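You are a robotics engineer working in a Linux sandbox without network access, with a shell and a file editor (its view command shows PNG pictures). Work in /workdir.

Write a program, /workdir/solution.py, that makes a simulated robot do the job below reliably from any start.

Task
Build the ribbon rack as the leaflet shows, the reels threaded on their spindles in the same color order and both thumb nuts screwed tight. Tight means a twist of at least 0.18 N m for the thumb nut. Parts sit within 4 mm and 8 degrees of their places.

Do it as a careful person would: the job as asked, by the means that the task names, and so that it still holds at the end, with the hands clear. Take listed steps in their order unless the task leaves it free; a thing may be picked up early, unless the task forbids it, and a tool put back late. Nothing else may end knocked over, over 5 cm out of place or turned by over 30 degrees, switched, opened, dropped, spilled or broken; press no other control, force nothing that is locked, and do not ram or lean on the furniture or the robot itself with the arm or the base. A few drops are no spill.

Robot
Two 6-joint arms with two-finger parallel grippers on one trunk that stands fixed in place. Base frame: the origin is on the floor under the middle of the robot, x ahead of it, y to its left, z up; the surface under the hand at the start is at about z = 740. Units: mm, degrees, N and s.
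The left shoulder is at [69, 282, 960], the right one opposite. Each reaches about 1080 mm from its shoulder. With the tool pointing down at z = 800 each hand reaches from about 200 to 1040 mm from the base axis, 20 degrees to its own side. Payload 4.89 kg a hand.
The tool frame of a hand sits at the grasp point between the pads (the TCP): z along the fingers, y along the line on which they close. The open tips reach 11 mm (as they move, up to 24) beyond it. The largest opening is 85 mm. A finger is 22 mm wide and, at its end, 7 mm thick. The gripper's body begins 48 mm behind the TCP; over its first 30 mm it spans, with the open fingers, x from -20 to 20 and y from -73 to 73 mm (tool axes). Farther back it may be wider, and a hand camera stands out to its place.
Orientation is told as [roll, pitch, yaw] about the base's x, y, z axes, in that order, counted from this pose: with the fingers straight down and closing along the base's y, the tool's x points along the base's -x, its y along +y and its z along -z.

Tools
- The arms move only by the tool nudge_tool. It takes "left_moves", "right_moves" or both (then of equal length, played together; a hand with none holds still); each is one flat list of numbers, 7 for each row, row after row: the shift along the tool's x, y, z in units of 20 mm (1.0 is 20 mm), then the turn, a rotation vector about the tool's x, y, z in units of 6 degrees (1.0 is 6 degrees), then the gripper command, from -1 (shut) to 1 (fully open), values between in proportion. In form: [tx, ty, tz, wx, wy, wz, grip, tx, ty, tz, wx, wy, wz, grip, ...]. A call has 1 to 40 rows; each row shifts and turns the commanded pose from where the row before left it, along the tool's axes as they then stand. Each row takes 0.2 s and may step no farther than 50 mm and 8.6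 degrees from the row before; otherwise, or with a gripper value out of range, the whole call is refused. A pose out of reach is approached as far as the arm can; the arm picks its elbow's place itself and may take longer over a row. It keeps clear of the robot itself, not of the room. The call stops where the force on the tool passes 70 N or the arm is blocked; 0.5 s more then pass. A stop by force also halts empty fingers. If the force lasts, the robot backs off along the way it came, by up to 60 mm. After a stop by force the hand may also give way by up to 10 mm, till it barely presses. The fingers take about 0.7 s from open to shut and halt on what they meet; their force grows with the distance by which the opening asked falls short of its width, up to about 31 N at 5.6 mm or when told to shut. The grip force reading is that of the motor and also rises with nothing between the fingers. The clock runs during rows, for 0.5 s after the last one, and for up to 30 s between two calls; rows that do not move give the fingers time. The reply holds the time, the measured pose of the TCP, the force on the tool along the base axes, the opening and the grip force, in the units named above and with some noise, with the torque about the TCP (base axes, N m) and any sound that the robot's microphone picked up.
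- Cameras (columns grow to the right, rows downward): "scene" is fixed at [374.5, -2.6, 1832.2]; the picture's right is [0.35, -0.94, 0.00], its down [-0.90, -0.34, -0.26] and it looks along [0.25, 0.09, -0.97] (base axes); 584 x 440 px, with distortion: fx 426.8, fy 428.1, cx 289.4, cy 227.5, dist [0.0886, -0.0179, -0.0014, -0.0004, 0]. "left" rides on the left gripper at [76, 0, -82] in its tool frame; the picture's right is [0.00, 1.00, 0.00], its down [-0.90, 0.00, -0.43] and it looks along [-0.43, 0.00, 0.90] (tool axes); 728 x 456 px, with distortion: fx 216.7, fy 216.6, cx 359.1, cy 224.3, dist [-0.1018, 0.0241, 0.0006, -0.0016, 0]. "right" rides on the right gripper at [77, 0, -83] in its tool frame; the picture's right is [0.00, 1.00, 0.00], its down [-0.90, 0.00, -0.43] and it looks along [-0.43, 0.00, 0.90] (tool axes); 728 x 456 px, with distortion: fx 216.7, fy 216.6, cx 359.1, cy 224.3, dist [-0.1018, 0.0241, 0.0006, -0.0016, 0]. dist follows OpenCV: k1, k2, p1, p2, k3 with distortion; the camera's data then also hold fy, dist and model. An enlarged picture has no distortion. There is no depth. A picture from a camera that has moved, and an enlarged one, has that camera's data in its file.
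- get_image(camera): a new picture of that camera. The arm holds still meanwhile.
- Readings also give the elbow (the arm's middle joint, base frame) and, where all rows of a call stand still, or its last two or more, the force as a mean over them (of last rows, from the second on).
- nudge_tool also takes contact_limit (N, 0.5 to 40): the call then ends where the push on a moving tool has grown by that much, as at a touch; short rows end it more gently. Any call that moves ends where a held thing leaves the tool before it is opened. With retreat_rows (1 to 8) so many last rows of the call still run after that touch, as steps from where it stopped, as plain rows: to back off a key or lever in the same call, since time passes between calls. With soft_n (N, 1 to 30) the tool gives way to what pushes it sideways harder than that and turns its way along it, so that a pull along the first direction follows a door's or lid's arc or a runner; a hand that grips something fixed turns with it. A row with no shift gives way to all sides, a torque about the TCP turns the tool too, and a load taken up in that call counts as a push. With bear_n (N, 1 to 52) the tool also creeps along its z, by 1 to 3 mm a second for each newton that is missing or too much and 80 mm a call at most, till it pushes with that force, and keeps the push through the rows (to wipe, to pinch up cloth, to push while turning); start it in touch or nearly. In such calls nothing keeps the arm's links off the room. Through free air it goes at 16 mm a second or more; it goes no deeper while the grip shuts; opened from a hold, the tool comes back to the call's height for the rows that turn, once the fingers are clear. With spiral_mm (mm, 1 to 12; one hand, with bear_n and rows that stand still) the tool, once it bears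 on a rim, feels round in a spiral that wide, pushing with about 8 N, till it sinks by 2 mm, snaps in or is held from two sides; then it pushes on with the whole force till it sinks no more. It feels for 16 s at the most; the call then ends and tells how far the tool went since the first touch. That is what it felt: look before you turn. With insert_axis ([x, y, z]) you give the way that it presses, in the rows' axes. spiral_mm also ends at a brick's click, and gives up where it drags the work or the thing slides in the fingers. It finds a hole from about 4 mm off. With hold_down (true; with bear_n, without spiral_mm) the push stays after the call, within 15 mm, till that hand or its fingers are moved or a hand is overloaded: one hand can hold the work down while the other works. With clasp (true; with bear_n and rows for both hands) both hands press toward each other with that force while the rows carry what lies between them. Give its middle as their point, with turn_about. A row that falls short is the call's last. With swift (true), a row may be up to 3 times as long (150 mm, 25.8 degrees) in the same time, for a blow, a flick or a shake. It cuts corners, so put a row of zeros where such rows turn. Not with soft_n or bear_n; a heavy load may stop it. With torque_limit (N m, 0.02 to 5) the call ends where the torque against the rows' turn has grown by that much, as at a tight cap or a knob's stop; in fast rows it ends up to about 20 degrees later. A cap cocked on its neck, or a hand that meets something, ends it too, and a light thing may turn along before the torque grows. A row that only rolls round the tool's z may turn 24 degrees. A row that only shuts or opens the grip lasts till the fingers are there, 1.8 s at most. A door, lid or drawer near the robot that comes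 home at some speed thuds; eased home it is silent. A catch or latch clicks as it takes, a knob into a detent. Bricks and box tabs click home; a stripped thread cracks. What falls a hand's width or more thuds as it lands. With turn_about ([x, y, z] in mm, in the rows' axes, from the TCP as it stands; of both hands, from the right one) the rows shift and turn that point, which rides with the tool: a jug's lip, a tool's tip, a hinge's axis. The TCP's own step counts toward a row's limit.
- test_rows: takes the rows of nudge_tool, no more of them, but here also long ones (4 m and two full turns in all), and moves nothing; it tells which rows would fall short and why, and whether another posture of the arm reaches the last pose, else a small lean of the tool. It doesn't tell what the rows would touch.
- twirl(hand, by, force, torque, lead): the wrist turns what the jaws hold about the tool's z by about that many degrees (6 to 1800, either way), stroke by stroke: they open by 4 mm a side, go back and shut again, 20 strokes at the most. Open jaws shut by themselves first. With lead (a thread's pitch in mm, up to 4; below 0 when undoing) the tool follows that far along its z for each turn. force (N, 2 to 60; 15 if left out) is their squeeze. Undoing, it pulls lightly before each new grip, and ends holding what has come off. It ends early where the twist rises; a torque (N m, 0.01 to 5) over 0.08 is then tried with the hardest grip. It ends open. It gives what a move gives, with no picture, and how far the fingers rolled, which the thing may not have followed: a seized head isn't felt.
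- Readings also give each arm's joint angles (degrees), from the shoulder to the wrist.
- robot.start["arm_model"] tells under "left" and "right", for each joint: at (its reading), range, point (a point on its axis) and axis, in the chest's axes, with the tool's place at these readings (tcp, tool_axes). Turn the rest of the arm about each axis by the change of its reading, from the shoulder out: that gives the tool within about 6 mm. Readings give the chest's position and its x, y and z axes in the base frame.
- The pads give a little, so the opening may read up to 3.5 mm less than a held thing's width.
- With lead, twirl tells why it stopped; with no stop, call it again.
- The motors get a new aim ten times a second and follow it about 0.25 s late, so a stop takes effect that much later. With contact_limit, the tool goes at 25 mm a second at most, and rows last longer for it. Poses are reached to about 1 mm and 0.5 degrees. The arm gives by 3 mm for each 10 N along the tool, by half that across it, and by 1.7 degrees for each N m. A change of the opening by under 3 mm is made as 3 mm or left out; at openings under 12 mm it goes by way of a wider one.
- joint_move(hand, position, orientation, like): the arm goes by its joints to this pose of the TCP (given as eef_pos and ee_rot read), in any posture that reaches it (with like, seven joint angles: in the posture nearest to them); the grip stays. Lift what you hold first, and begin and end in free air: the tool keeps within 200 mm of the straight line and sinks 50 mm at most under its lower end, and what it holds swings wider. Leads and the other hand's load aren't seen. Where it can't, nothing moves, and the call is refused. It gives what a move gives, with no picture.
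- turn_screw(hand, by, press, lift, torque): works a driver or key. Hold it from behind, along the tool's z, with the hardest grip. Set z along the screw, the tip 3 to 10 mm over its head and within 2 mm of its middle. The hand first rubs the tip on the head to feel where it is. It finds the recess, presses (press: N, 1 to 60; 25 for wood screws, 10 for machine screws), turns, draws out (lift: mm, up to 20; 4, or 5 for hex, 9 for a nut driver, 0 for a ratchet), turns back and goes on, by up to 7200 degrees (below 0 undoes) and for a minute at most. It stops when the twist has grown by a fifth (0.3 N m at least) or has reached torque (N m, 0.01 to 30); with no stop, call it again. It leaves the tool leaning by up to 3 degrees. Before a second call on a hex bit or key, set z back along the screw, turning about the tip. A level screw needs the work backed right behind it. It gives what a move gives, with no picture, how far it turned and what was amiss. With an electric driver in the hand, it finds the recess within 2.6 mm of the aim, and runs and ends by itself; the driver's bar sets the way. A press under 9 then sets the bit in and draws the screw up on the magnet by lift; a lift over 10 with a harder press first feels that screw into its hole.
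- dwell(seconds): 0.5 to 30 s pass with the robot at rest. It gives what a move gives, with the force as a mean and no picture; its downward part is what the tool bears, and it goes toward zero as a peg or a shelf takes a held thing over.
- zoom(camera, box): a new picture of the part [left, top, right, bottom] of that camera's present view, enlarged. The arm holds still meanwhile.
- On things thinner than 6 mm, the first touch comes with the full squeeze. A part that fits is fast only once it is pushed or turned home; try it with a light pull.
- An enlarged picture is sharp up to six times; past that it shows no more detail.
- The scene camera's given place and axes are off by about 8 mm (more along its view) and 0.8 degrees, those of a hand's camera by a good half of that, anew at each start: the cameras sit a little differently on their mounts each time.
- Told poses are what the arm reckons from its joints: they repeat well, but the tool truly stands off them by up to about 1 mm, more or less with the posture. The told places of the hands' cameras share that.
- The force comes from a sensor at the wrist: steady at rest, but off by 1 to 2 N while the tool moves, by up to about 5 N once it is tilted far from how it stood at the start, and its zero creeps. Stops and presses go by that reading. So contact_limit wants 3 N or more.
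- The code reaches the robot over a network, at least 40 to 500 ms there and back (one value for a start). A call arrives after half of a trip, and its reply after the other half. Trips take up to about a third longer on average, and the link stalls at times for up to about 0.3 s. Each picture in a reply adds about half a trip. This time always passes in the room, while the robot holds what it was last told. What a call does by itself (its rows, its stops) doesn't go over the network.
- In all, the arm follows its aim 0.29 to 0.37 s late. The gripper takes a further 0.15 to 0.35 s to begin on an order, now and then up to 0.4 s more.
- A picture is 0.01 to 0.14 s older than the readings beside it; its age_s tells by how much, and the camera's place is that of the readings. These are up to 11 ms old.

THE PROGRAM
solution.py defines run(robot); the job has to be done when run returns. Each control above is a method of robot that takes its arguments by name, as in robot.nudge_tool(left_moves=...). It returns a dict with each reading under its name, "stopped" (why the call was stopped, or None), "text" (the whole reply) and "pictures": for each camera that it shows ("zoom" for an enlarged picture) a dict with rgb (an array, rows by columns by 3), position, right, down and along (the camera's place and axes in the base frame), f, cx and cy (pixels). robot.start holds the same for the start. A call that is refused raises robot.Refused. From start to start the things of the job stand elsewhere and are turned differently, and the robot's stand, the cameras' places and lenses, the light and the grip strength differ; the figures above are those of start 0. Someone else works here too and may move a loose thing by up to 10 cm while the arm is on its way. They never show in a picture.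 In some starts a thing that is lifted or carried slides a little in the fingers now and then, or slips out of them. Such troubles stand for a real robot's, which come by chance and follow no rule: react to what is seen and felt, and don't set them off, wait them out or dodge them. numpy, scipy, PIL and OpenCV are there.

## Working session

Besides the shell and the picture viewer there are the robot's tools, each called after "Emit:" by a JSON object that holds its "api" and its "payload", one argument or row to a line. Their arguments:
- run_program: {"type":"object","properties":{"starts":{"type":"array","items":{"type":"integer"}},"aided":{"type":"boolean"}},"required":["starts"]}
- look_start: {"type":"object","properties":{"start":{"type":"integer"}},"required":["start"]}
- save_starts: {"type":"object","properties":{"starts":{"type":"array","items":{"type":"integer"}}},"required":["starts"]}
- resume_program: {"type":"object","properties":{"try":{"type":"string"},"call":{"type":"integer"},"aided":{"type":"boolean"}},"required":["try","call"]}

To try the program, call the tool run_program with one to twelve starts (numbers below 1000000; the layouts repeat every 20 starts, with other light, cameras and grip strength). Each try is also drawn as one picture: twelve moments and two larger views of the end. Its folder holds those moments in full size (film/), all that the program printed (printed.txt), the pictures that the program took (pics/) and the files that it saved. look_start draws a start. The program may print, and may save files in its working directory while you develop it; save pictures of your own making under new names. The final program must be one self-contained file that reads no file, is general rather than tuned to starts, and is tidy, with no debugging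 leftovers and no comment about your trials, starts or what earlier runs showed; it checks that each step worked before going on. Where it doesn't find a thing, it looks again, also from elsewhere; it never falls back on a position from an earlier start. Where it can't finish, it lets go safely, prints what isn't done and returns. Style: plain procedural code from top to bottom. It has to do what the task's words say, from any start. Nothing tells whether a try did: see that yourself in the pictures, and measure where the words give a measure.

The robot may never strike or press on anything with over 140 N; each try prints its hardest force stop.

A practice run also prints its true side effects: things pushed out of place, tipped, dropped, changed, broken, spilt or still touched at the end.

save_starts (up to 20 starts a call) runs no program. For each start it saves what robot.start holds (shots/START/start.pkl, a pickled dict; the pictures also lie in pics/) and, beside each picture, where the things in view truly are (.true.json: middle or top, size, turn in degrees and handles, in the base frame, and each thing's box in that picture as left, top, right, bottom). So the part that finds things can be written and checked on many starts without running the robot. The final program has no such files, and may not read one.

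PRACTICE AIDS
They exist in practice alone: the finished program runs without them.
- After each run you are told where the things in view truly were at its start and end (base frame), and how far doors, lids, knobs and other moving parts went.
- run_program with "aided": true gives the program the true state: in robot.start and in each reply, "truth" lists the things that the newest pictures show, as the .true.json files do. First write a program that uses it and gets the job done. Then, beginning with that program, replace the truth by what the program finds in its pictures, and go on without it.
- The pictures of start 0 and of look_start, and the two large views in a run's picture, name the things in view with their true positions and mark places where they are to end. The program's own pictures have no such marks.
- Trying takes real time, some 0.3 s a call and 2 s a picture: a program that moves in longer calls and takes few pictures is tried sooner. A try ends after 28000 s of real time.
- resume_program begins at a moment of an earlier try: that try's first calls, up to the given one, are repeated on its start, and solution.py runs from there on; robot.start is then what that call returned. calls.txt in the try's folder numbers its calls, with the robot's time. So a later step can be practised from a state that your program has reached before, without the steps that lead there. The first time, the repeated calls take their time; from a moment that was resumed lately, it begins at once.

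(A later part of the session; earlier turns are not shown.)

View /workdir/v/m.png

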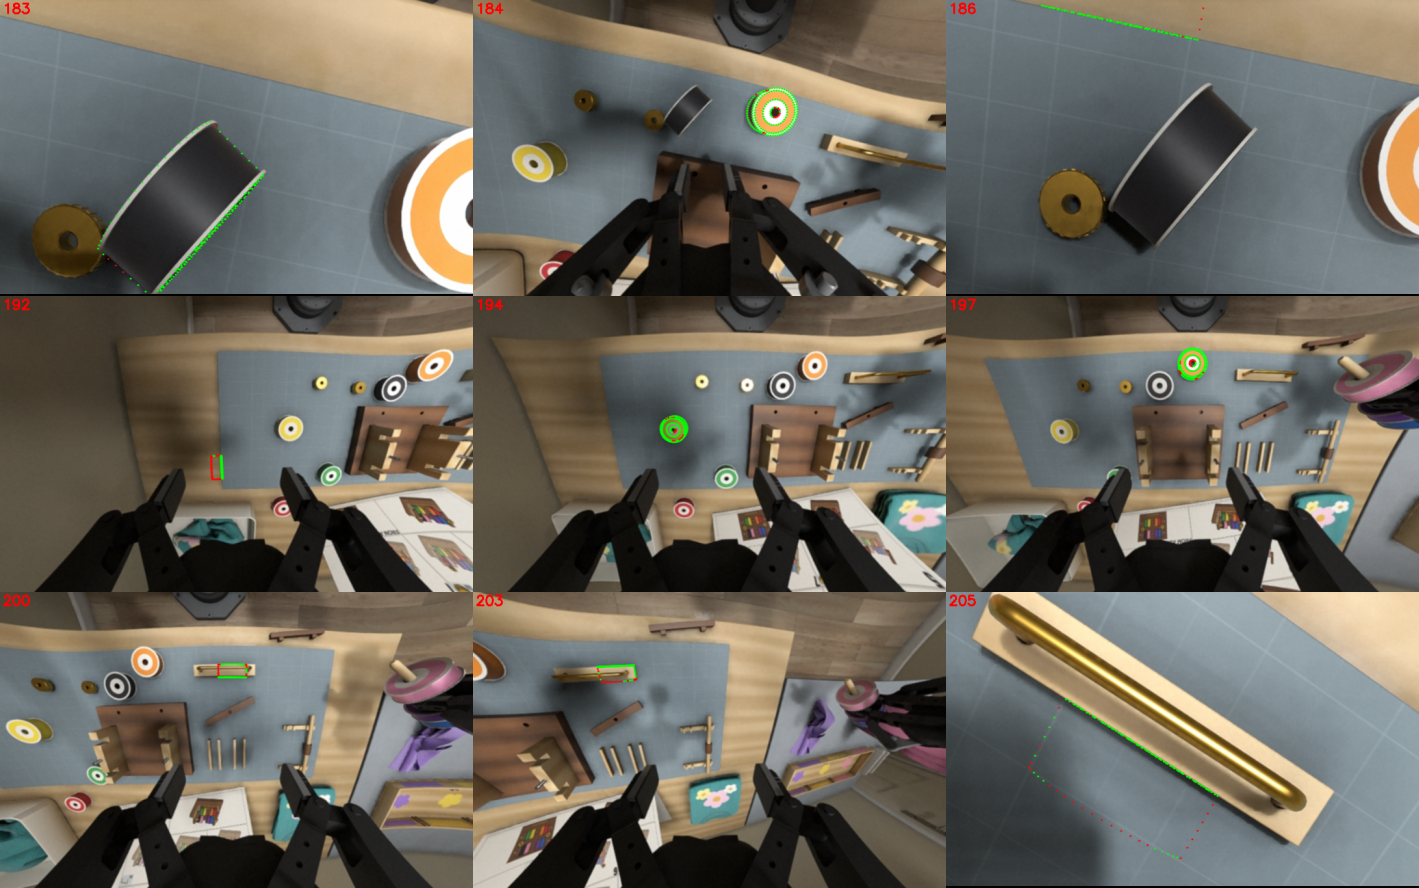

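```bash
cd /workdir && ls && wc -l src/* && cat src/10_geometry.py src/20_shapes.py src/25_design.py
```

```text
__pycache__
build.sh
dev.py
ed.py
lg.sh
mont.py
pics
runs
sheet.py
shots
solution.py
src
start0
t1.py
t2.py
t3.py
t4.py
t5.py
t_cal.py
tr.py
v
    8 src/00_head.py
   54 src/10_geometry.py
   98 src/20_shapes.py
   51 src/25_design.py
  185 src/30_vision.py
   61 src/35_search.py
  189 src/40_motion.py
  356 src/50_survey.py
  173 src/60_handling.py
  221 src/70_steps.py
   34 src/90_run.py
   94 src/dbg.py
   12 src/x_gather.py
   47 src/x_lib.py
 1583 total


# ---------------------------------------------------------------- geometry

def frame(position=(0, 0, 0), turn=(0, 0, 0)):
    """A 4x4 pose from a position and a rotation vector in degrees."""
    T = np.eye(4)
    T[:3, :3] = cv2.Rodrigues(np.radians(np.array(turn, float)))[0]
    T[:3, 3] = position
    return T


def shift(x=0.0, y=0.0, z=0.0):
    return frame((x, y, z))


def spin(x=0.0, y=0.0, z=0.0):
    return frame(turn=(x, y, z))


def inverse(T):
    return np.linalg.inv(T)


def apply(T, points):
    return np.asarray(points, float) @ T[:3, :3].T + T[:3, 3]


def turn_of(T):
    """The rotation vector of a pose, in degrees."""
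    return np.degrees(Rotation.from_matrix(T[:3, :3]).as_rotvec())


def yaw_of(T):
    return np.degrees(np.arctan2(T[1, 0], T[0, 0]))


def unit(v):
    return v / np.maximum(np.linalg.norm(v, axis=-1, keepdims=True), 1e-9)


def distance(A, B):
    return np.linalg.norm(A[:3, 3] - B[:3, 3])


def turned_onto(a, b):
    """The least rotation that takes direction a to direction b."""
    axis = np.cross(a, b)
    return frame(turn=unit(axis) * np.degrees(np.arctan2(np.linalg.norm(axis), np.dot(a, b))))


def hand_pose(position, yaw=0.0, pitch=0.0):
    """A tool pose that points down; a positive pitch leans its tip toward its camera's side."""
    return frame(position, (0, 0, yaw)) @ spin(y=pitch + 180)


# ---------------------------------------------------------------- the shapes of the kit's parts

def make_shape(boxes=(), rods=(), lines=(), rings=(), spacing=2.0, round_about=None):
    """Solids (boxes: two corners; rods: axis, centre, radius, half length) and the edges that show on them."""
    return {"boxes": [(np.minimum(a, b).astype(float), np.maximum(a, b).astype(float)) for a, b in boxes],
            "rods": [(axis, np.array(centre, float), radius, half) for axis, centre, radius, half in rods],
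            "lines": [(np.array(a, float), np.array(b, float)) for a, b in lines],
            "rings": [(axis, np.array(centre, float), radius) for axis, centre, radius in rings],
            "spacing": spacing, "free": np.array([True] * 3 + [axis != round_about for axis in range(3)])}


def rectangle(x0, x1, y0, y1, z):
    corners = [(x0, y0, z), (x1, y0, z), (x1, y1, z), (x0, y1, z)]
    return list(zip(corners, corners[1:] + corners[:1]))


def uprights(x0, x1, y0, y1, z0, z1):
    return [((x, y, z0), (x, y, z1)) for x in (x0, x1) for y in (y0, y1)]


def gripper_shape(gap):
    """The gripper at this opening, in its tool frame."""
    half, tip = gap / 2, tip_depth(gap)
    boxes = [((-20, -40, -80), (20, 40, -48)), ((-40, -45, -240), (40, 45, -78))]
    for s in (-1, 1):
        boxes += [((-11, s * half, tip - 38), (11, s * (half + 7.5), tip)),
                  ((-13, s * half, tip - 48), (13, s * (half + 16), tip - 22)),
                  ((-14, s * half, tip - 62), (14, s * (half + 30), tip - 38))]
        for k in np.linspace(0, 1, 4):
            y, z = 13 + k * (half - 5), -50 + k * (tip + 3)
            boxes.append(((-19.5, s * (y - 7), z - 10), (19.5, s * (y + 7), z + 7)))
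    return make_shape(boxes)


def tip_depth(gap):
    """How far the fingertips reach beyond the TCP at this opening."""
    return -32.6 + np.sqrt(57.2 ** 2 - (gap / 2 - 5.4) ** 2)


def side_shape():
    """A slotted side; the origin is on its top, under the stud."""
    boxes = [((-57.8, -7.9, -72), (57.8, 7.9, -24))]
    lines = rectangle(-57.8, 57.8, -7.9, 7.9, -72) + uprights(-57.8, 57.8, -7.9, 7.9, -72, 0)
    for x0, x1 in ((-57.8, -41.5), (-30.5, 30.5), (41.5, 57.8)):
        boxes.append(((x0, -7.9, -25), (x1, 7.9, 0)))
        lines += rectangle(x0 + 0.5 * (x0 > -50), x1 - 0.5 * (x1 < 50), -7.9, 7.9, 0)
    lines += uprights(-41.5, -30.5, -7.9, 7.9, -24, -2) + uprights(30.5, 41.5, -7.9, 7.9, -24, -2)
    return make_shape(boxes, [(2, (0, 0, 9), 2.9, 9)], lines)


def keeper_shape():
    """A keeper strip with its two feet; the origin is on its top, in the hole."""
    boxes = [((-57.9, -7.9, -9), (57.9, 7.9, 0))]
    lines = rectangle(-57.9, 57.9, -7.9, 7.9, 0) + rectangle(-57.9, 57.9, -7.9, 7.9, -9)
    lines += uprights(-57.9, 57.9, -7.9, 7.9, -9, 0)
    for x0, x1 in ((-40.5, -31.5), (31.5, 40.5)):
        boxes.append(((x0, -7, -15.5), (x1, 7, -8)))
        lines += rectangle(x0, x1, -7, 7, -15.5) + uprights(x0, x1, -7, 7, -15.5, -9)
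    return make_shape(boxes, lines=lines, rings=[(2, (0, 0, 0), 3.6), (2, (0, 0, -9), 3.6)])


def spindle_shape():
    """A spindle along x, with its collar in the middle and its tapered ends."""
    rods = [(0, (0, 0, 0), 4.5, 81), (0, (0, 0, 0), 8.9, 13)]
    rings = [(0, (s * x, 0, 0), radius) for s in (-1, 1) for x, radius in ((14, 8), (86, 2.4))]
    return make_shape(rods=rods, rings=rings, round_about=0)


def hoop_shape():
    """The guide hoop; the origin is in the middle of its bar, which runs along x."""
    return make_shape(rods=[(0, (0, 0, 0), 3, 40), (2, (-48, 0, -29), 3, 20), (2, (48, 0, -29), 3, 20)])


def reel_shape():
    """A reel; the origin is in the middle of one face."""
    rings = [(2, (0, 0, z), radius) for z in (0, -22) for radius in (6, 15, 25, 28)]
    return make_shape(rods=[(2, (0, 0, -11), 27.2, 11)], rings=rings, spacing=3.0, round_about=2)


def nut_shape():
    """A thumb nut; the origin is in the middle of one face."""
    rings = [(2, (0, 0, z), radius) for z in (0, -14) for radius in (3.3, 12)]
    return make_shape(rods=[(2, (0, 0, -7), 12.9, 6)], rings=rings, spacing=1.2, round_about=2)


def base_shape():
    """The base; the origin is in the middle of its top, and the hoop's holes lie toward -x."""
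    lines = rectangle(-87.5, 87.5, -98, 98, 0)
    for s in (-1, 1):
        lines += rectangle(-45.1, 72.1, s * 60.5, s * 77.5, 0)
    return make_shape([((-87.5, -98, -22), (87.5, 98, 0))], lines=lines,
                      rings=[(2, (-72.5, s * 48, 0), 3.6) for s in (-1, 1)], spacing=2.0)


SHAPES = {"base": base_shape(), "side": side_shape(), "spindle": spindle_shape(), "reel": reel_shape(),
          "keeper": keeper_shape(), "nut": nut_shape(), "hoop": hoop_shape()}

# The leaflet: the colours on each spindle from left to right.
COLOUR_ORDER = {"back": ("blue", "purple", "pink", "black"), "front": ("red", "orange", "yellow", "green")}

# Each ribbon's red, green and blue as shares of its reel's white.
RIBBONS = {"blue": (0.36, 0.56, 0.93), "purple": (0.62, 0.40, 0.85), "pink": (0.98, 0.73, 0.88),
           "black": (0.30, 0.30, 0.33), "red": (0.90, 0.30, 0.33), "orange": (0.98, 0.68, 0.33),
           "yellow": (0.98, 0.90, 0.40), "green": (0.36, 0.75, 0.46)}

# Places in the base's frame, and in a side's frame.
SIDE_PLACES = {"left": shift(13.5, 69, 54), "right": shift(13.5, -69, 54)}
HOOP_PLACE = frame((-72.5, 0, 36), (0, 0, 90))
SPINDLE_SEATS = {"back": (36, 0, -19.5), "front": (-36, 0, -19.5)}
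KEEPER_PLACE = shift(z=9)
NUT_PLACE = shift(z=23)

# How a part is gripped, by the turn about its x that the hand comes from (0: from its top):
# its width, the opening that goes round it, and where the fingertips go.
GRIPS = {"side": {0: (16, 30, (0, 0, -32)), -90: (72, 83, (48, -6, -36))},
         "keeper": {0: (16, 25, (0, 0, -8)), -90: (15.5, 26, (39, -6, -7.7)), 180: (16, 26, (0, 0, -2))},
         "hoop": {0: (6, 20, (0, 0, -8)), -90: (6, 20, (31, -2.5, 0))},
         "spindle": {0: (18, 30, (0, 0, -12))}, "reel": {0: (56, 67, (0, 0, -16))}, "nut": {0: (26, 35, (0, 0, -9))}}

# How a part may rest, the usual way first: its attitude, the height over the mat at which its outline is
# sought, the band of heights that this outline spans, and the turns to try.
ALL_ROUND, HALF_ROUND = range(0, 360, 4), range(0, 180, 4)
STANCES = {
    "reel": [(np.eye(4), 22, 1.5, [0]), (shift(y=-11) @ spin(x=90), 28, 30, range(0, 180, 8))],
    "nut": [(np.eye(4), 14, 1.5, [0]), (shift(y=-7) @ spin(x=90), 13, 15, range(0, 180, 10))],
    "side": [(np.eye(4), 72, 1.5, HALF_ROUND), (shift(0, -36, -8) @ spin(x=90), 16, 1.5, ALL_ROUND)],
    "spindle": [(np.eye(4), 17, 1.5, range(0, 180, 2)), (np.eye(4), 9, 1.5, range(0, 180, 2))],
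    "hoop": [(np.eye(4), 50, 1.5, range(0, 180, 3)), (shift(y=-25) @ spin(x=90), 3, 1.5, ALL_ROUND)],
    "keeper": [(np.eye(4), 15.5, 1.5, HALF_ROUND), (shift(0, -8, -8) @ spin(x=90), 16, 1.5, ALL_ROUND),
               (shift(z=-9) @ spin(x=180), 9, 1.5, HALF_ROUND)],
}

# How unsure the shifts and turns of a resting part are, if it is level and if it may lean on something.
LEVEL, LEANING = (3, 3, 0.4, 0.3, 0.3, 2), (3, 3, 4, 6, 5, 2)

# The holders that the sides, the spindles and the hoop come in, in these parts' frames.
HOLDERS = {"side": make_shape([((-42, -15, -72), (42, 15, -59))]),
           "spindle": make_shape([((s * 49, -14, -17), (s * 61, 14, 3)) for s in (-1, 1)]),
           "hoop": make_shape([((-63, -11, -50), (63, 11, -33))])}

# How far to the right of the base's middle a forearm may go without nearing the wall.
ELBOW_ROOM = 570

# Where to look for parts, from the base's middle; each round is tried when those before it showed nothing.
SEARCH_ROUNDS = ([(-90, -400), (-90, -200), (-90, 0), (-90, 200), (-90, 380)],
                 [(130, -400), (130, -220), (90, 0), (90, 300)],
                 [(-190, -380), (-190, -120), (-190, 120), (-190, 380), (0, 520)])
```

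```bash
cd /workdir && cat src/30_vision.py src/35_search.py
```

```text
# ---------------------------------------------------------------- fitting shapes to pictures

def project(view, points):
    """Pixels of base-frame points."""
    p = apply(inverse(view["pose"]), points)
    xy = p[..., :2] / np.maximum(p[..., 2:], 1.0)
    x, y = np.clip(xy[..., 0], -3, 3), np.clip(xy[..., 1], -3, 3)
    k1, k2, p1, p2 = view["dist"][:4]
    r2 = x * x + y * y
    radial = 1 + k1 * r2 + k2 * r2 * r2
    u = x * radial + 2 * p1 * x * y + p2 * (r2 + 2 * x * x)
    v = y * radial + p1 * (r2 + 2 * y * y) + 2 * p2 * x * y
    return np.stack([view["cx"] + view["f"] * u, view["cy"] + view["fy"] * v], -1)


def in_picture(view, pixels, margin):
    height, width = view["image"].shape[:2]
    return np.all((pixels >= margin) & (pixels < np.array([width, height]) - 1 - margin), axis=-1)


def sample(view, pixels):
    """Colours at an array (rows, columns, 2) of pixels."""
    return cv2.remap(view["image"], pixels.astype(np.float32), None, cv2.INTER_LINEAR,
                     borderMode=cv2.BORDER_REPLICATE)


def hidden(shape, points, eye, grow):
    """Which of the points the shape, grown by so much, hides from the eye (all in the shape's frame)."""
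    ray = eye - points
    ray[np.abs(ray) < 1e-6] = 1e-6
    result = np.zeros(len(points), bool)
    for low, high in shape["boxes"]:
        a, b = (low - grow - points) / ray, (high + grow - points) / ray
        result |= np.maximum(np.minimum(a, b).max(1), 0) < np.minimum(np.maximum(a, b).min(1), 1)
    for axis, centre, radius, half in shape["rods"]:
        across = np.arange(3) != axis
        p, d = (points - centre)[:, across], ray[:, across]
        dd, pd = (d * d).sum(1), (p * d).sum(1)
        root = np.sqrt(np.maximum(pd * pd - dd * ((p * p).sum(1) - (radius + grow) ** 2), 0))
        a, b = [(centre[axis] + s * (half + grow) - points[:, axis]) / ray[:, axis] for s in (-1, 1)]
        enter = np.max([(-pd - root) / dd, np.minimum(a, b), np.zeros(len(p))], axis=0)
        leave = np.min([(-pd + root) / dd, np.maximum(a, b), np.ones(len(p))], axis=0)
        result |= enter < leave
    return result


def outline(shape, eye, spacing):
    """Points and directions along the edges that the shape shows to the eye, in the shape's frame."""
    lines = list(shape["lines"])
    for axis, centre, radius, half in shape["rods"]:
        along = np.eye(3)[axis]
        toward = (eye - centre) * (1 - along)
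        cosine = radius / max(np.linalg.norm(toward), 1.05 * radius)
        toward = unit(toward)
        for side in (-1, 1):
            flank = centre + radius * (cosine * toward + side * np.sqrt(1 - cosine ** 2) * np.cross(along, toward))
            lines.append((flank - half * along, flank + half * along))
    points, directions = [], []
    for a, b in lines:
        count = max(2, int(3 * np.linalg.norm(b - a) ** 0.6 / spacing))
        points.append(a + np.outer((np.arange(count) + 1) / (count + 1), b - a))
        directions.append(np.tile(unit(b - a), (count, 1)))
    for axis, centre, radius in shape["rings"]:
        angle = np.linspace(0, 2 * np.pi, max(16, int(2 * np.pi * radius / spacing)), endpoint=False)
        u, v = np.eye(3)[(axis + 1) % 3], np.eye(3)[(axis + 2) % 3]
        points.append(centre + radius * (np.outer(np.cos(angle), u) + np.outer(np.sin(angle), v)))
        directions.append(np.outer(-np.sin(angle), u) + np.outer(np.cos(angle), v))
    points, directions = np.vstack(points), np.vstack(directions)
    seen = ~hidden(shape, points, eye, -0.15)
    return points[seen], directions[seen]


def behind(view, points, blockers, grow):
    """Which base-frame points the camera's own gripper or the blockers (shape, pose) hide."""
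    result = np.zeros(len(points), bool)
    for shape, pose in list(blockers) + view["blockers"]:
        back = inverse(pose)
        result |= hidden(shape, apply(back, points), apply(back, view["pose"][:3, 3]), grow)
    return result


def find_edges(view, shape, pose, reach, blockers=()):
    """For points on the shape's outline, the strongest picture edges within reach (mm) across it."""
    eye = apply(inverse(pose), view["pose"][:3, 3])
    points, directions = outline(shape, eye, shape["spacing"])
    pixels = project(view, apply(pose, points))
    tangent = project(view, apply(pose, points + 0.1 * directions)) - pixels
    scale = view["f"] / np.maximum(apply(inverse(view["pose"]) @ pose, points)[:, 2], 1.0)
    usable = in_picture(view, pixels, 3) & (np.linalg.norm(tangent, axis=1) > 0.025 * scale) & (scale < 40)
    usable &= ~behind(view, apply(pose, points), blockers, 0.8)
    if not usable.any():
        return None
    points, pixels, tangent, scale = points[usable], pixels[usable], unit(tangent[usable]), scale[usable]
    normal = tangent[:, ::-1] * [1, -1]
    span = np.ceil(reach * np.median(scale)) + 2
    steps = np.arange(-span, span + 0.1, 0.5)
    across = pixels[:, None] + steps[:, None] * normal[:, None]
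    profile = sum(sample(view, across + k * tangent[:, None]) for k in (-1.2, 0, 1.2)) / 3
    slope = np.linalg.norm(profile[:, 2:] - profile[:, :-2], axis=2)
    slope /= 0.4 + profile[:, 1:-1].max(2) / 160
    before, middle, after = slope[:, :-2], slope[:, 1:-1], slope[:, 2:]
    peak = np.where((middle > before) & (middle >= after) & (middle > 3.5), middle, 0)
    offset = steps[2:-2] + 0.25 * (after - before) / np.maximum(2 * middle - before - after, 1e-6)
    best = np.argsort(-peak, axis=1)[:, :4]
    peak, offset = np.take_along_axis(peak, best, 1), np.take_along_axis(offset, best, 1)
    offset[peak <= 0.2 * peak[:, :1]] = 1e4
    return {"points": points, "pixels": pixels, "normal": normal, "offset": offset, "scale": scale}


def edge_errors(edges, view, pose):
    """How far (mm) each outline point lies from each of its picture edges."""
    moved = ((project(view, apply(pose, edges["points"])) - edges["pixels"]) * edges["normal"]).sum(1)
    return (moved[:, None] - edges["offset"]) / edges["scale"][:, None]


def nearest(errors):
    return np.take_along_axis(errors, np.abs(errors).argmin(1)[:, None], 1)[:, 0]


def solve(arrange, spread, reach, blockers=(), finest=0.5):
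    """Finds the numbers q for which shapes fit their views best; arrange(q) lists (view, shape, pose).

    spread tells how far from zero each number is expected. Returns q and, for each entry of the list,
    which of its outline points lie on picture edges."""
    q = np.zeros(len(spread))
    for stage in (reach, max(reach / 2, 2 * finest), 2 * finest):
        scene = arrange(q)
        found = [find_edges(view, shape, pose, stage,
                            list(blockers) + [other[1:] for other in scene if other[0] is view and other[2] is not pose])
                 for view, shape, pose in scene]
        if sum(len(edges["points"]) for edges in found if edges) < 20:
            return q, [np.zeros(1, bool)] * len(scene)

        def errors_at(numbers):
            return np.vstack([edge_errors(edges, view, pose)
                              for edges, (view, _, pose) in zip(found, arrange(numbers)) if edges])

        errors = errors_at(q)
        slopes = np.stack([(errors_at(q + step) - errors)[:, 0] / 0.01 for step in 0.01 * np.eye(len(q))], 1)
        step = np.zeros(len(q))
        if stage == reach:
            step = best_jump(errors, slopes, np.array(spread), reach)
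        for width in np.geomspace(max(stage / 2, finest), max(stage / 5, finest), 6):
            error = nearest(errors + (slopes @ step)[:, None])
            weight = np.maximum(1 - (error / width) ** 2, 0) ** 2 / width ** 2
            prior = 1 / np.square(spread)
            step -= np.linalg.solve(slopes.T @ (weight[:, None] * slopes) + np.diag(prior),
                                    slopes.T @ (weight * error) + prior * (q + step))
        q = q + step
    return q, [np.abs(nearest(edge_errors(edges, view, pose))) < np.maximum(finest, 0.8 / edges["scale"])
               if edges else np.zeros(0, bool) for edges, (view, _, pose) in zip(found, arrange(q))]


def best_jump(errors, slopes, spread, reach):
    """A coarse search for the step that brings the most outline points onto picture edges."""
    random = np.random.default_rng(0)
    pick = random.permutation(len(errors))[:200]
    errors, slopes = errors[pick], slopes[pick]
    size = np.minimum(spread, 0.5 * reach / np.maximum(np.abs(slopes).max(0), 1e-6))
    best = np.zeros((1, len(spread)))
    for narrow in (1.0, 0.5, 0.25):
        trials = np.vstack([best, np.repeat(best, 400 // len(best), 0)])
        trials[len(best):] += narrow * size * random.normal(size=trials[len(best):].shape)
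        miss = np.abs(errors + (trials @ slopes.T)[:, :, None]).min(2)
        score = np.exp(-(miss / (0.25 * reach * narrow)) ** 2).mean(1) - 0.003 * ((trials / spread) ** 2).sum(1)
        best = trials[np.argsort(-score)[:8]]
    return best[0]


def fit(views, shape, pose, spread, reach=4.0, blockers=()):
    """Refines a pose; spread: how unsure its shifts (mm) and turns (degrees) are, along the shape's axes.

    Returns the pose and the share of the outline that fits."""
    free = np.flatnonzero(spread * shape["free"])

    def moved(q):
        six = np.zeros(6)
        six[free] = q
        return pose @ frame(six[:3], six[3:])

    q, hits = solve(lambda q: [(view, shape, moved(q)) for view in views], np.array(spread, float)[free],
                    reach, blockers)
    return moved(q), np.concatenate(hits).mean()


# ---------------------------------------------------------------- searching a picture for a shape

GRID = 1.25


def plan_view(view, height, centre, size):
    """The picture laid flat on the level plane at this height; returns its edges and its corner's place."""
    count = 4 * int(size / GRID / 2)
    corner = np.array([centre[0] - count * GRID / 2, centre[1] - count * GRID / 2, height])
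    rows, columns = np.mgrid[:count, :count]
    points = corner + GRID * np.stack([columns, rows, 0 * rows], -1)
    pixels = project(view, points)
    coarse = points[::4, ::4].reshape(-1, 3)
    clear = ~behind(view, coarse, (), 3.0) & (apply(inverse(view["pose"]), coarse)[:, 2] > 20)
    clear = np.kron(clear.reshape(count // 4, -1), np.ones((4, 4))) * in_picture(view, pixels, 2)
    flat = np.log(sample(view, pixels) + 25)
    slope = cv2.Sobel(flat, -1, 1, 0, scale=1 / 8) + 1j * cv2.Sobel(flat, -1, 0, 1, scale=1 / 8)
    doubled = (slope ** 2).sum(2)
    edges = doubled / (np.abs(doubled) + 0.035 ** 2) * clear
    return [part.astype(np.float32) for part in (edges.real, edges.imag)], corner


def search(view, shape, stance, height, centre, size, yaws, band=1.5):
    """The best places (score, pose) for the shape as the stance turns it, by its edges within a band at this height."""
    edges, corner = plan_view(view, height, centre, size)
    eye = view["pose"][:3, 3] - (*centre[:2], height) if band > 2 else np.array([0.01, 0.02, 3000])
    scores = []
    for yaw in yaws:
        pose = spin(z=yaw) @ stance
        points, directions = outline(shape, apply(inverse(pose), eye), 1.0)
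        points, ahead = apply(pose, points), apply(pose, points + directions)
        near = np.abs(points[:, 2]) < band
        points, ahead = ((eye + (p[near] - eye) * eye[2] / (eye[2] - p[near, 2:])) @ [1, 1j, 0] for p in (points, ahead))
        level = np.abs(ahead - points) > 0.5
        cells, directions = np.rint(points[level] / GRID), (ahead - points)[level]
        half = int(np.abs(cells).max()) + 1
        stencil = np.zeros((2 * half + 1, 2 * half + 1), complex)
        np.add.at(stencil, (cells.imag.astype(int) + half, cells.real.astype(int) + half),
                  -(directions / np.abs(directions)) ** 2 / len(cells))
        scores.append(sum(cv2.filter2D(field, -1, part.astype(np.float32), borderType=cv2.BORDER_CONSTANT)
                          for field, part in zip(edges, (stencil.real, stencil.imag))))
    best, which = np.max(scores, 0), np.argmax(scores, 0)
    rows, columns = np.nonzero((best == cv2.dilate(best, np.ones((17, 17)))) & (best > 0.25))
    order = np.argsort(-best[rows, columns])[:80]
    return [(best[r, c], frame(corner + GRID * np.array([c, r, 0]), (0, 0, yaws[which[r, c]])) @ stance)
            for r, c in zip(rows[order], columns[order])]


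def colour_at(view, pose, points):
    """The median colour at these points of a thing, or None if they are out of sight."""
    points = apply(pose, points)
    pixels = project(view, points)
    seen = in_picture(view, pixels, 1) & ~behind(view, points, (), 1.0)
    return np.median(sample(view, pixels[seen][None])[0], 0) if seen.any() else None


def circle(radius, z=0.0):
    angle = np.linspace(0, 2 * np.pi, 36, endpoint=False)
    return np.stack([radius * np.cos(angle), radius * np.sin(angle), z + 0 * angle], 1)
```

```bash
cd /workdir && cat src/40_motion.py
```

```text
# ---------------------------------------------------------------- the robot

HANDS = ("left", "right")
OTHER = {"left": "right", "right": "left"}
SIGN = {"left": 1, "right": -1}
world = {}


class Setback(Exception):
    """A step went wrong and can be tried again."""


def command(name, **arguments):
    """Calls one of the robot's controls and keeps its readings."""
    try:
        reply = getattr(world["robot"], name)(**arguments)
    except world["robot"].Refused as refusal:
        raise Setback(f"{name} was refused: {refusal}")
    if "left_eef_pos" in reply:
        world["reading"] = reply
    return reply


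def read_pose(hand):
    pose = frame(world["reading"][hand + "_eef_pos"])
    pose[:3, :3] = Rotation.from_euler("xyz", world["reading"][hand + "_ee_rot"], degrees=True).as_matrix()
    return pose @ spin(y=180)


def read_gap(hand):
    return world["reading"][hand + "_finger_gap"]


def arm_state(hand, pose):
    """For a tool pose: the arm's heading, its forearm's end from the shoulder, the tool's lean and its roll."""
    wrist = apply(pose, (0, 0, -242)) - world["shoulder"][hand]
    heading = np.arctan2(wrist[1], wrist[0]) + SIGN[hand] * np.arcsin(min(1, 134 / np.hypot(*wrist[:2])))
    normal = np.array([-np.sin(heading), np.cos(heading), 0])
    forearm = wrist - 100 * unit(np.cross(pose[:3, 2], normal))
    lean = turned_onto((0, 0, -1), pose[:3, 2])
    roll = (yaw_of(inverse(lean) @ pose @ spin(y=180)) - np.degrees(heading) + 180) % 360 - 180
    return np.degrees(heading), forearm - normal * (forearm @ normal), turn_of(lean), roll


def stretch(hand, pose):
    return np.linalg.norm(arm_state(hand, pose)[1])


def wrist_roll(hand, pose):
    return abs(arm_state(hand, pose)[3])


def reachable(hand, *poses):
    """Whether the arm gets to all these poses, with its forearm clear of the wall on the right."""
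    return all(230 < np.linalg.norm(forearm) < 808 and abs(roll) < 160
               and world["shoulder"][hand][1] + forearm[1] > world["fence"]
               for _, forearm, _, roll in (arm_state(hand, pose) for pose in poses))


def between(hand, start, end, step, turn, ease):
    """Poses along a straight line; the wrist rolls the way round that its joint allows."""
    (heading0, _, lean0, roll0), (heading1, _, lean1, roll1) = arm_state(hand, start), arm_state(hand, end)
    yaw0, yaw1 = heading0 + roll0, heading1 + roll1
    count = max(distance(start, end) / step, np.hypot(yaw1 - yaw0, np.linalg.norm(lean1 - lean0)) / turn, 1)
    ramp = 2 if ease else 0
    count = int(np.ceil(count - 1e-6)) + ramp
    speeds = np.minimum(np.minimum(np.arange(count), np.arange(count)[::-1]) + 1, ramp + 1)
    return [frame((1 - k) * start[:3, 3] + k * end[:3, 3], (1 - k) * lean0 + k * lean1)
            @ hand_pose((0, 0, 0), (1 - k) * yaw0 + k * yaw1) for k in np.cumsum(speeds) / speeds.sum()]


def lose(hand):
    """Notes that the hand's part has fallen, and where to look for it first."""
    part, world["held"][hand] = world["held"][hand], None
    below = (read_pose(hand) @ part["grip"])[:2, 3] - part["pose"][:2, 3]
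    world["things"].append(dict(part, pose=shift(*below) @ part["pose"]))
    raise Setback(f"the {part['kind']} slipped out of the {hand} hand")


def play(hand, poses, **options):
    """Sends the hand through these poses, one a row. Returns why it was stopped, or None."""
    for first in range(0, len(poses), 40):
        rows = []
        for pose in poses[first:first + 40]:
            step = inverse(world["aim"][hand]) @ pose
            rows += [*step[:3, 3] / 20, *turn_of(step) / 6, world["opening"][hand] / 42.5 - 1]
            world["aim"][hand] = pose
        stopped = command("nudge_tool", **{hand + "_moves": [float(x) for x in rows]}, **options)["stopped"]
        for holder, part in world["held"].items():
            if part and read_gap(holder) < max(part["gap"] - 5, part["gap"] / 3):
                world["aim"][hand] = read_pose(hand)
                lose(holder)
        lag = inverse(world["aim"][hand]) @ read_pose(hand)
        if stopped or np.linalg.norm(lag[:3, 3]) > 5 or np.linalg.norm(turn_of(lag)) > 2:
            world["aim"][hand] = read_pose(hand)
            return stopped or "it fell short"
    return None


def move(hand, *waypoints, step=45.0, turn=8.2):
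    """Moves through free air by way of these poses."""
    poses = [world["aim"][hand]]
    for waypoint in waypoints:
        poses += between(hand, poses[-1], waypoint, step, turn, ease=True)
    stopped = play(hand, poses[1:] + poses[-1:])
    if stopped:
        raise Setback(f"the {hand} hand did not get there: {stopped}")


def at_height(hand, pose, z):
    """The pose raised to this height, and drawn toward the shoulder as far as the arm's reach asks."""
    inward = unit((world["shoulder"][hand] - pose[:3, 3]) * [1, 1, 0])
    raised = [frame(k * inward + (0, 0, z - pose[2, 3])) @ pose for k in range(0, 100, 5)]
    return next((pose for pose in raised if stretch(hand, pose) < 810), raised[0])


def travel(hand, goal, height, **speed):
    """Moves up to this height at least, across, and down to the goal."""
    start = world["aim"][hand]
    waypoints = [at_height(hand, start, height)] if start[2, 3] < height - 1 else []
    waypoints += [at_height(hand, goal, height)] if goal[2, 3] < height - 1 else []
    move(hand, *waypoints, goal, **speed)


def feel(hand, goal, limit, step=4.0):
    """Moves straight to the goal, but stops at a touch. Returns how far it still is from the goal."""
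    stopped = play(hand, between(hand, world["aim"][hand], goal, step, 2, ease=False), contact_limit=limit)
    return max(distance(read_pose(hand), goal), 0.01) if stopped else 0.0


def set_opening(hand, opening):
    world["opening"][hand] = float(np.clip(opening, 0, 85))
    play(hand, [world["aim"][hand]])


# ---------------------------------------------------------------- the hands' cameras

def take_picture(hand, box=None):
    """A view from the hand's camera, enlarged to the box if there is one."""
    if box is None:
        picture = command("get_image", camera=hand)["pictures"][hand]
    else:
        picture = command("zoom", camera=hand, box=[int(x) for x in box])["pictures"]["zoom"]
    return make_view(hand, picture)


def make_view(hand, picture):
    """A picture with its camera's calibrated pose, and the tool's pose as the camera's place tells it."""
    told = frame(picture["position"])
    told[:3, :3] = Rotation.from_matrix(np.stack([picture[k] for k in ("right", "down", "along")], 1)).as_matrix()
    mounts = world["mounts"][hand]
    mounts.append(inverse(read_pose(hand)) @ told)
    world["mount"][hand] = frame(np.median([m[:3, 3] for m in mounts], 0), np.median([turn_of(m) for m in mounts], 0))
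    tool = told @ inverse(world["mount"][hand])
    return {"image": cv2.GaussianBlur(picture["rgb"].astype(np.float32), (0, 0), 0.7),
            "pose": told @ world["correction"][hand], "tool": tool, "hand": hand,
            "f": picture["f"], "fy": picture.get("fy", picture["f"]), "cx": picture["cx"], "cy": picture["cy"],
            "dist": picture.get("dist", np.zeros(5)), "blockers": [(gripper_shape(read_gap(hand)), tool)]}


def close_up(hand, points, margin):
    """An enlarged view that shows these base-frame points and a margin (mm) around them."""
    lens = dict(world["lens"][hand], pose=read_pose(hand) @ world["mount"][hand] @ world["correction"][hand])
    height, width = lens["image"].shape[:2]
    around = (np.reshape(points, (-1, 1, 3)) + margin * np.vstack([np.eye(3), -np.eye(3)])).reshape(-1, 3)
    pixels = np.clip(project(lens, around), 0, (width, height))
    half = np.array([width, height]) * np.clip((np.ptp(pixels, axis=0) / (width, height)).max(), 1 / 6, 0.8) / 2
    middle = np.clip((pixels.min(0) + pixels.max(0)) / 2, half, (width, height) - half)
    return take_picture(hand, [*(middle - half), *(middle + half)])


def looking_at(point, away, yaw=0.0, pitch=0.0, slant=10.0):
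    """The tool pose from which the camera sees the point from that far, at a slant from the tool's direction."""
    turned = hand_pose((0, 0, 0), yaw, pitch)
    sight = np.array([-np.sin(np.radians(slant)), 0, np.cos(np.radians(slant))])
    return frame(point) @ turned @ inverse(frame(world["mount"]["left"][:3, 3] + away * sight))


def begin(robot):
    world.clear()
    start = robot.start
    world.update(robot=robot, reading=start, mount={}, fence=-np.inf, mounts={hand: [] for hand in HANDS},
                 correction={hand: np.eye(4) for hand in HANDS})
    world["aim"] = {hand: read_pose(hand) for hand in HANDS}
    world["opening"] = {hand: 85.0 for hand in HANDS}
    world["shoulder"] = {hand: np.add(start["chest position"], start["arm_model"][hand]["point"][0]) for hand in HANDS}
    world["lens"] = {hand: make_view(hand, start["pictures"][hand]) for hand in HANDS}
```

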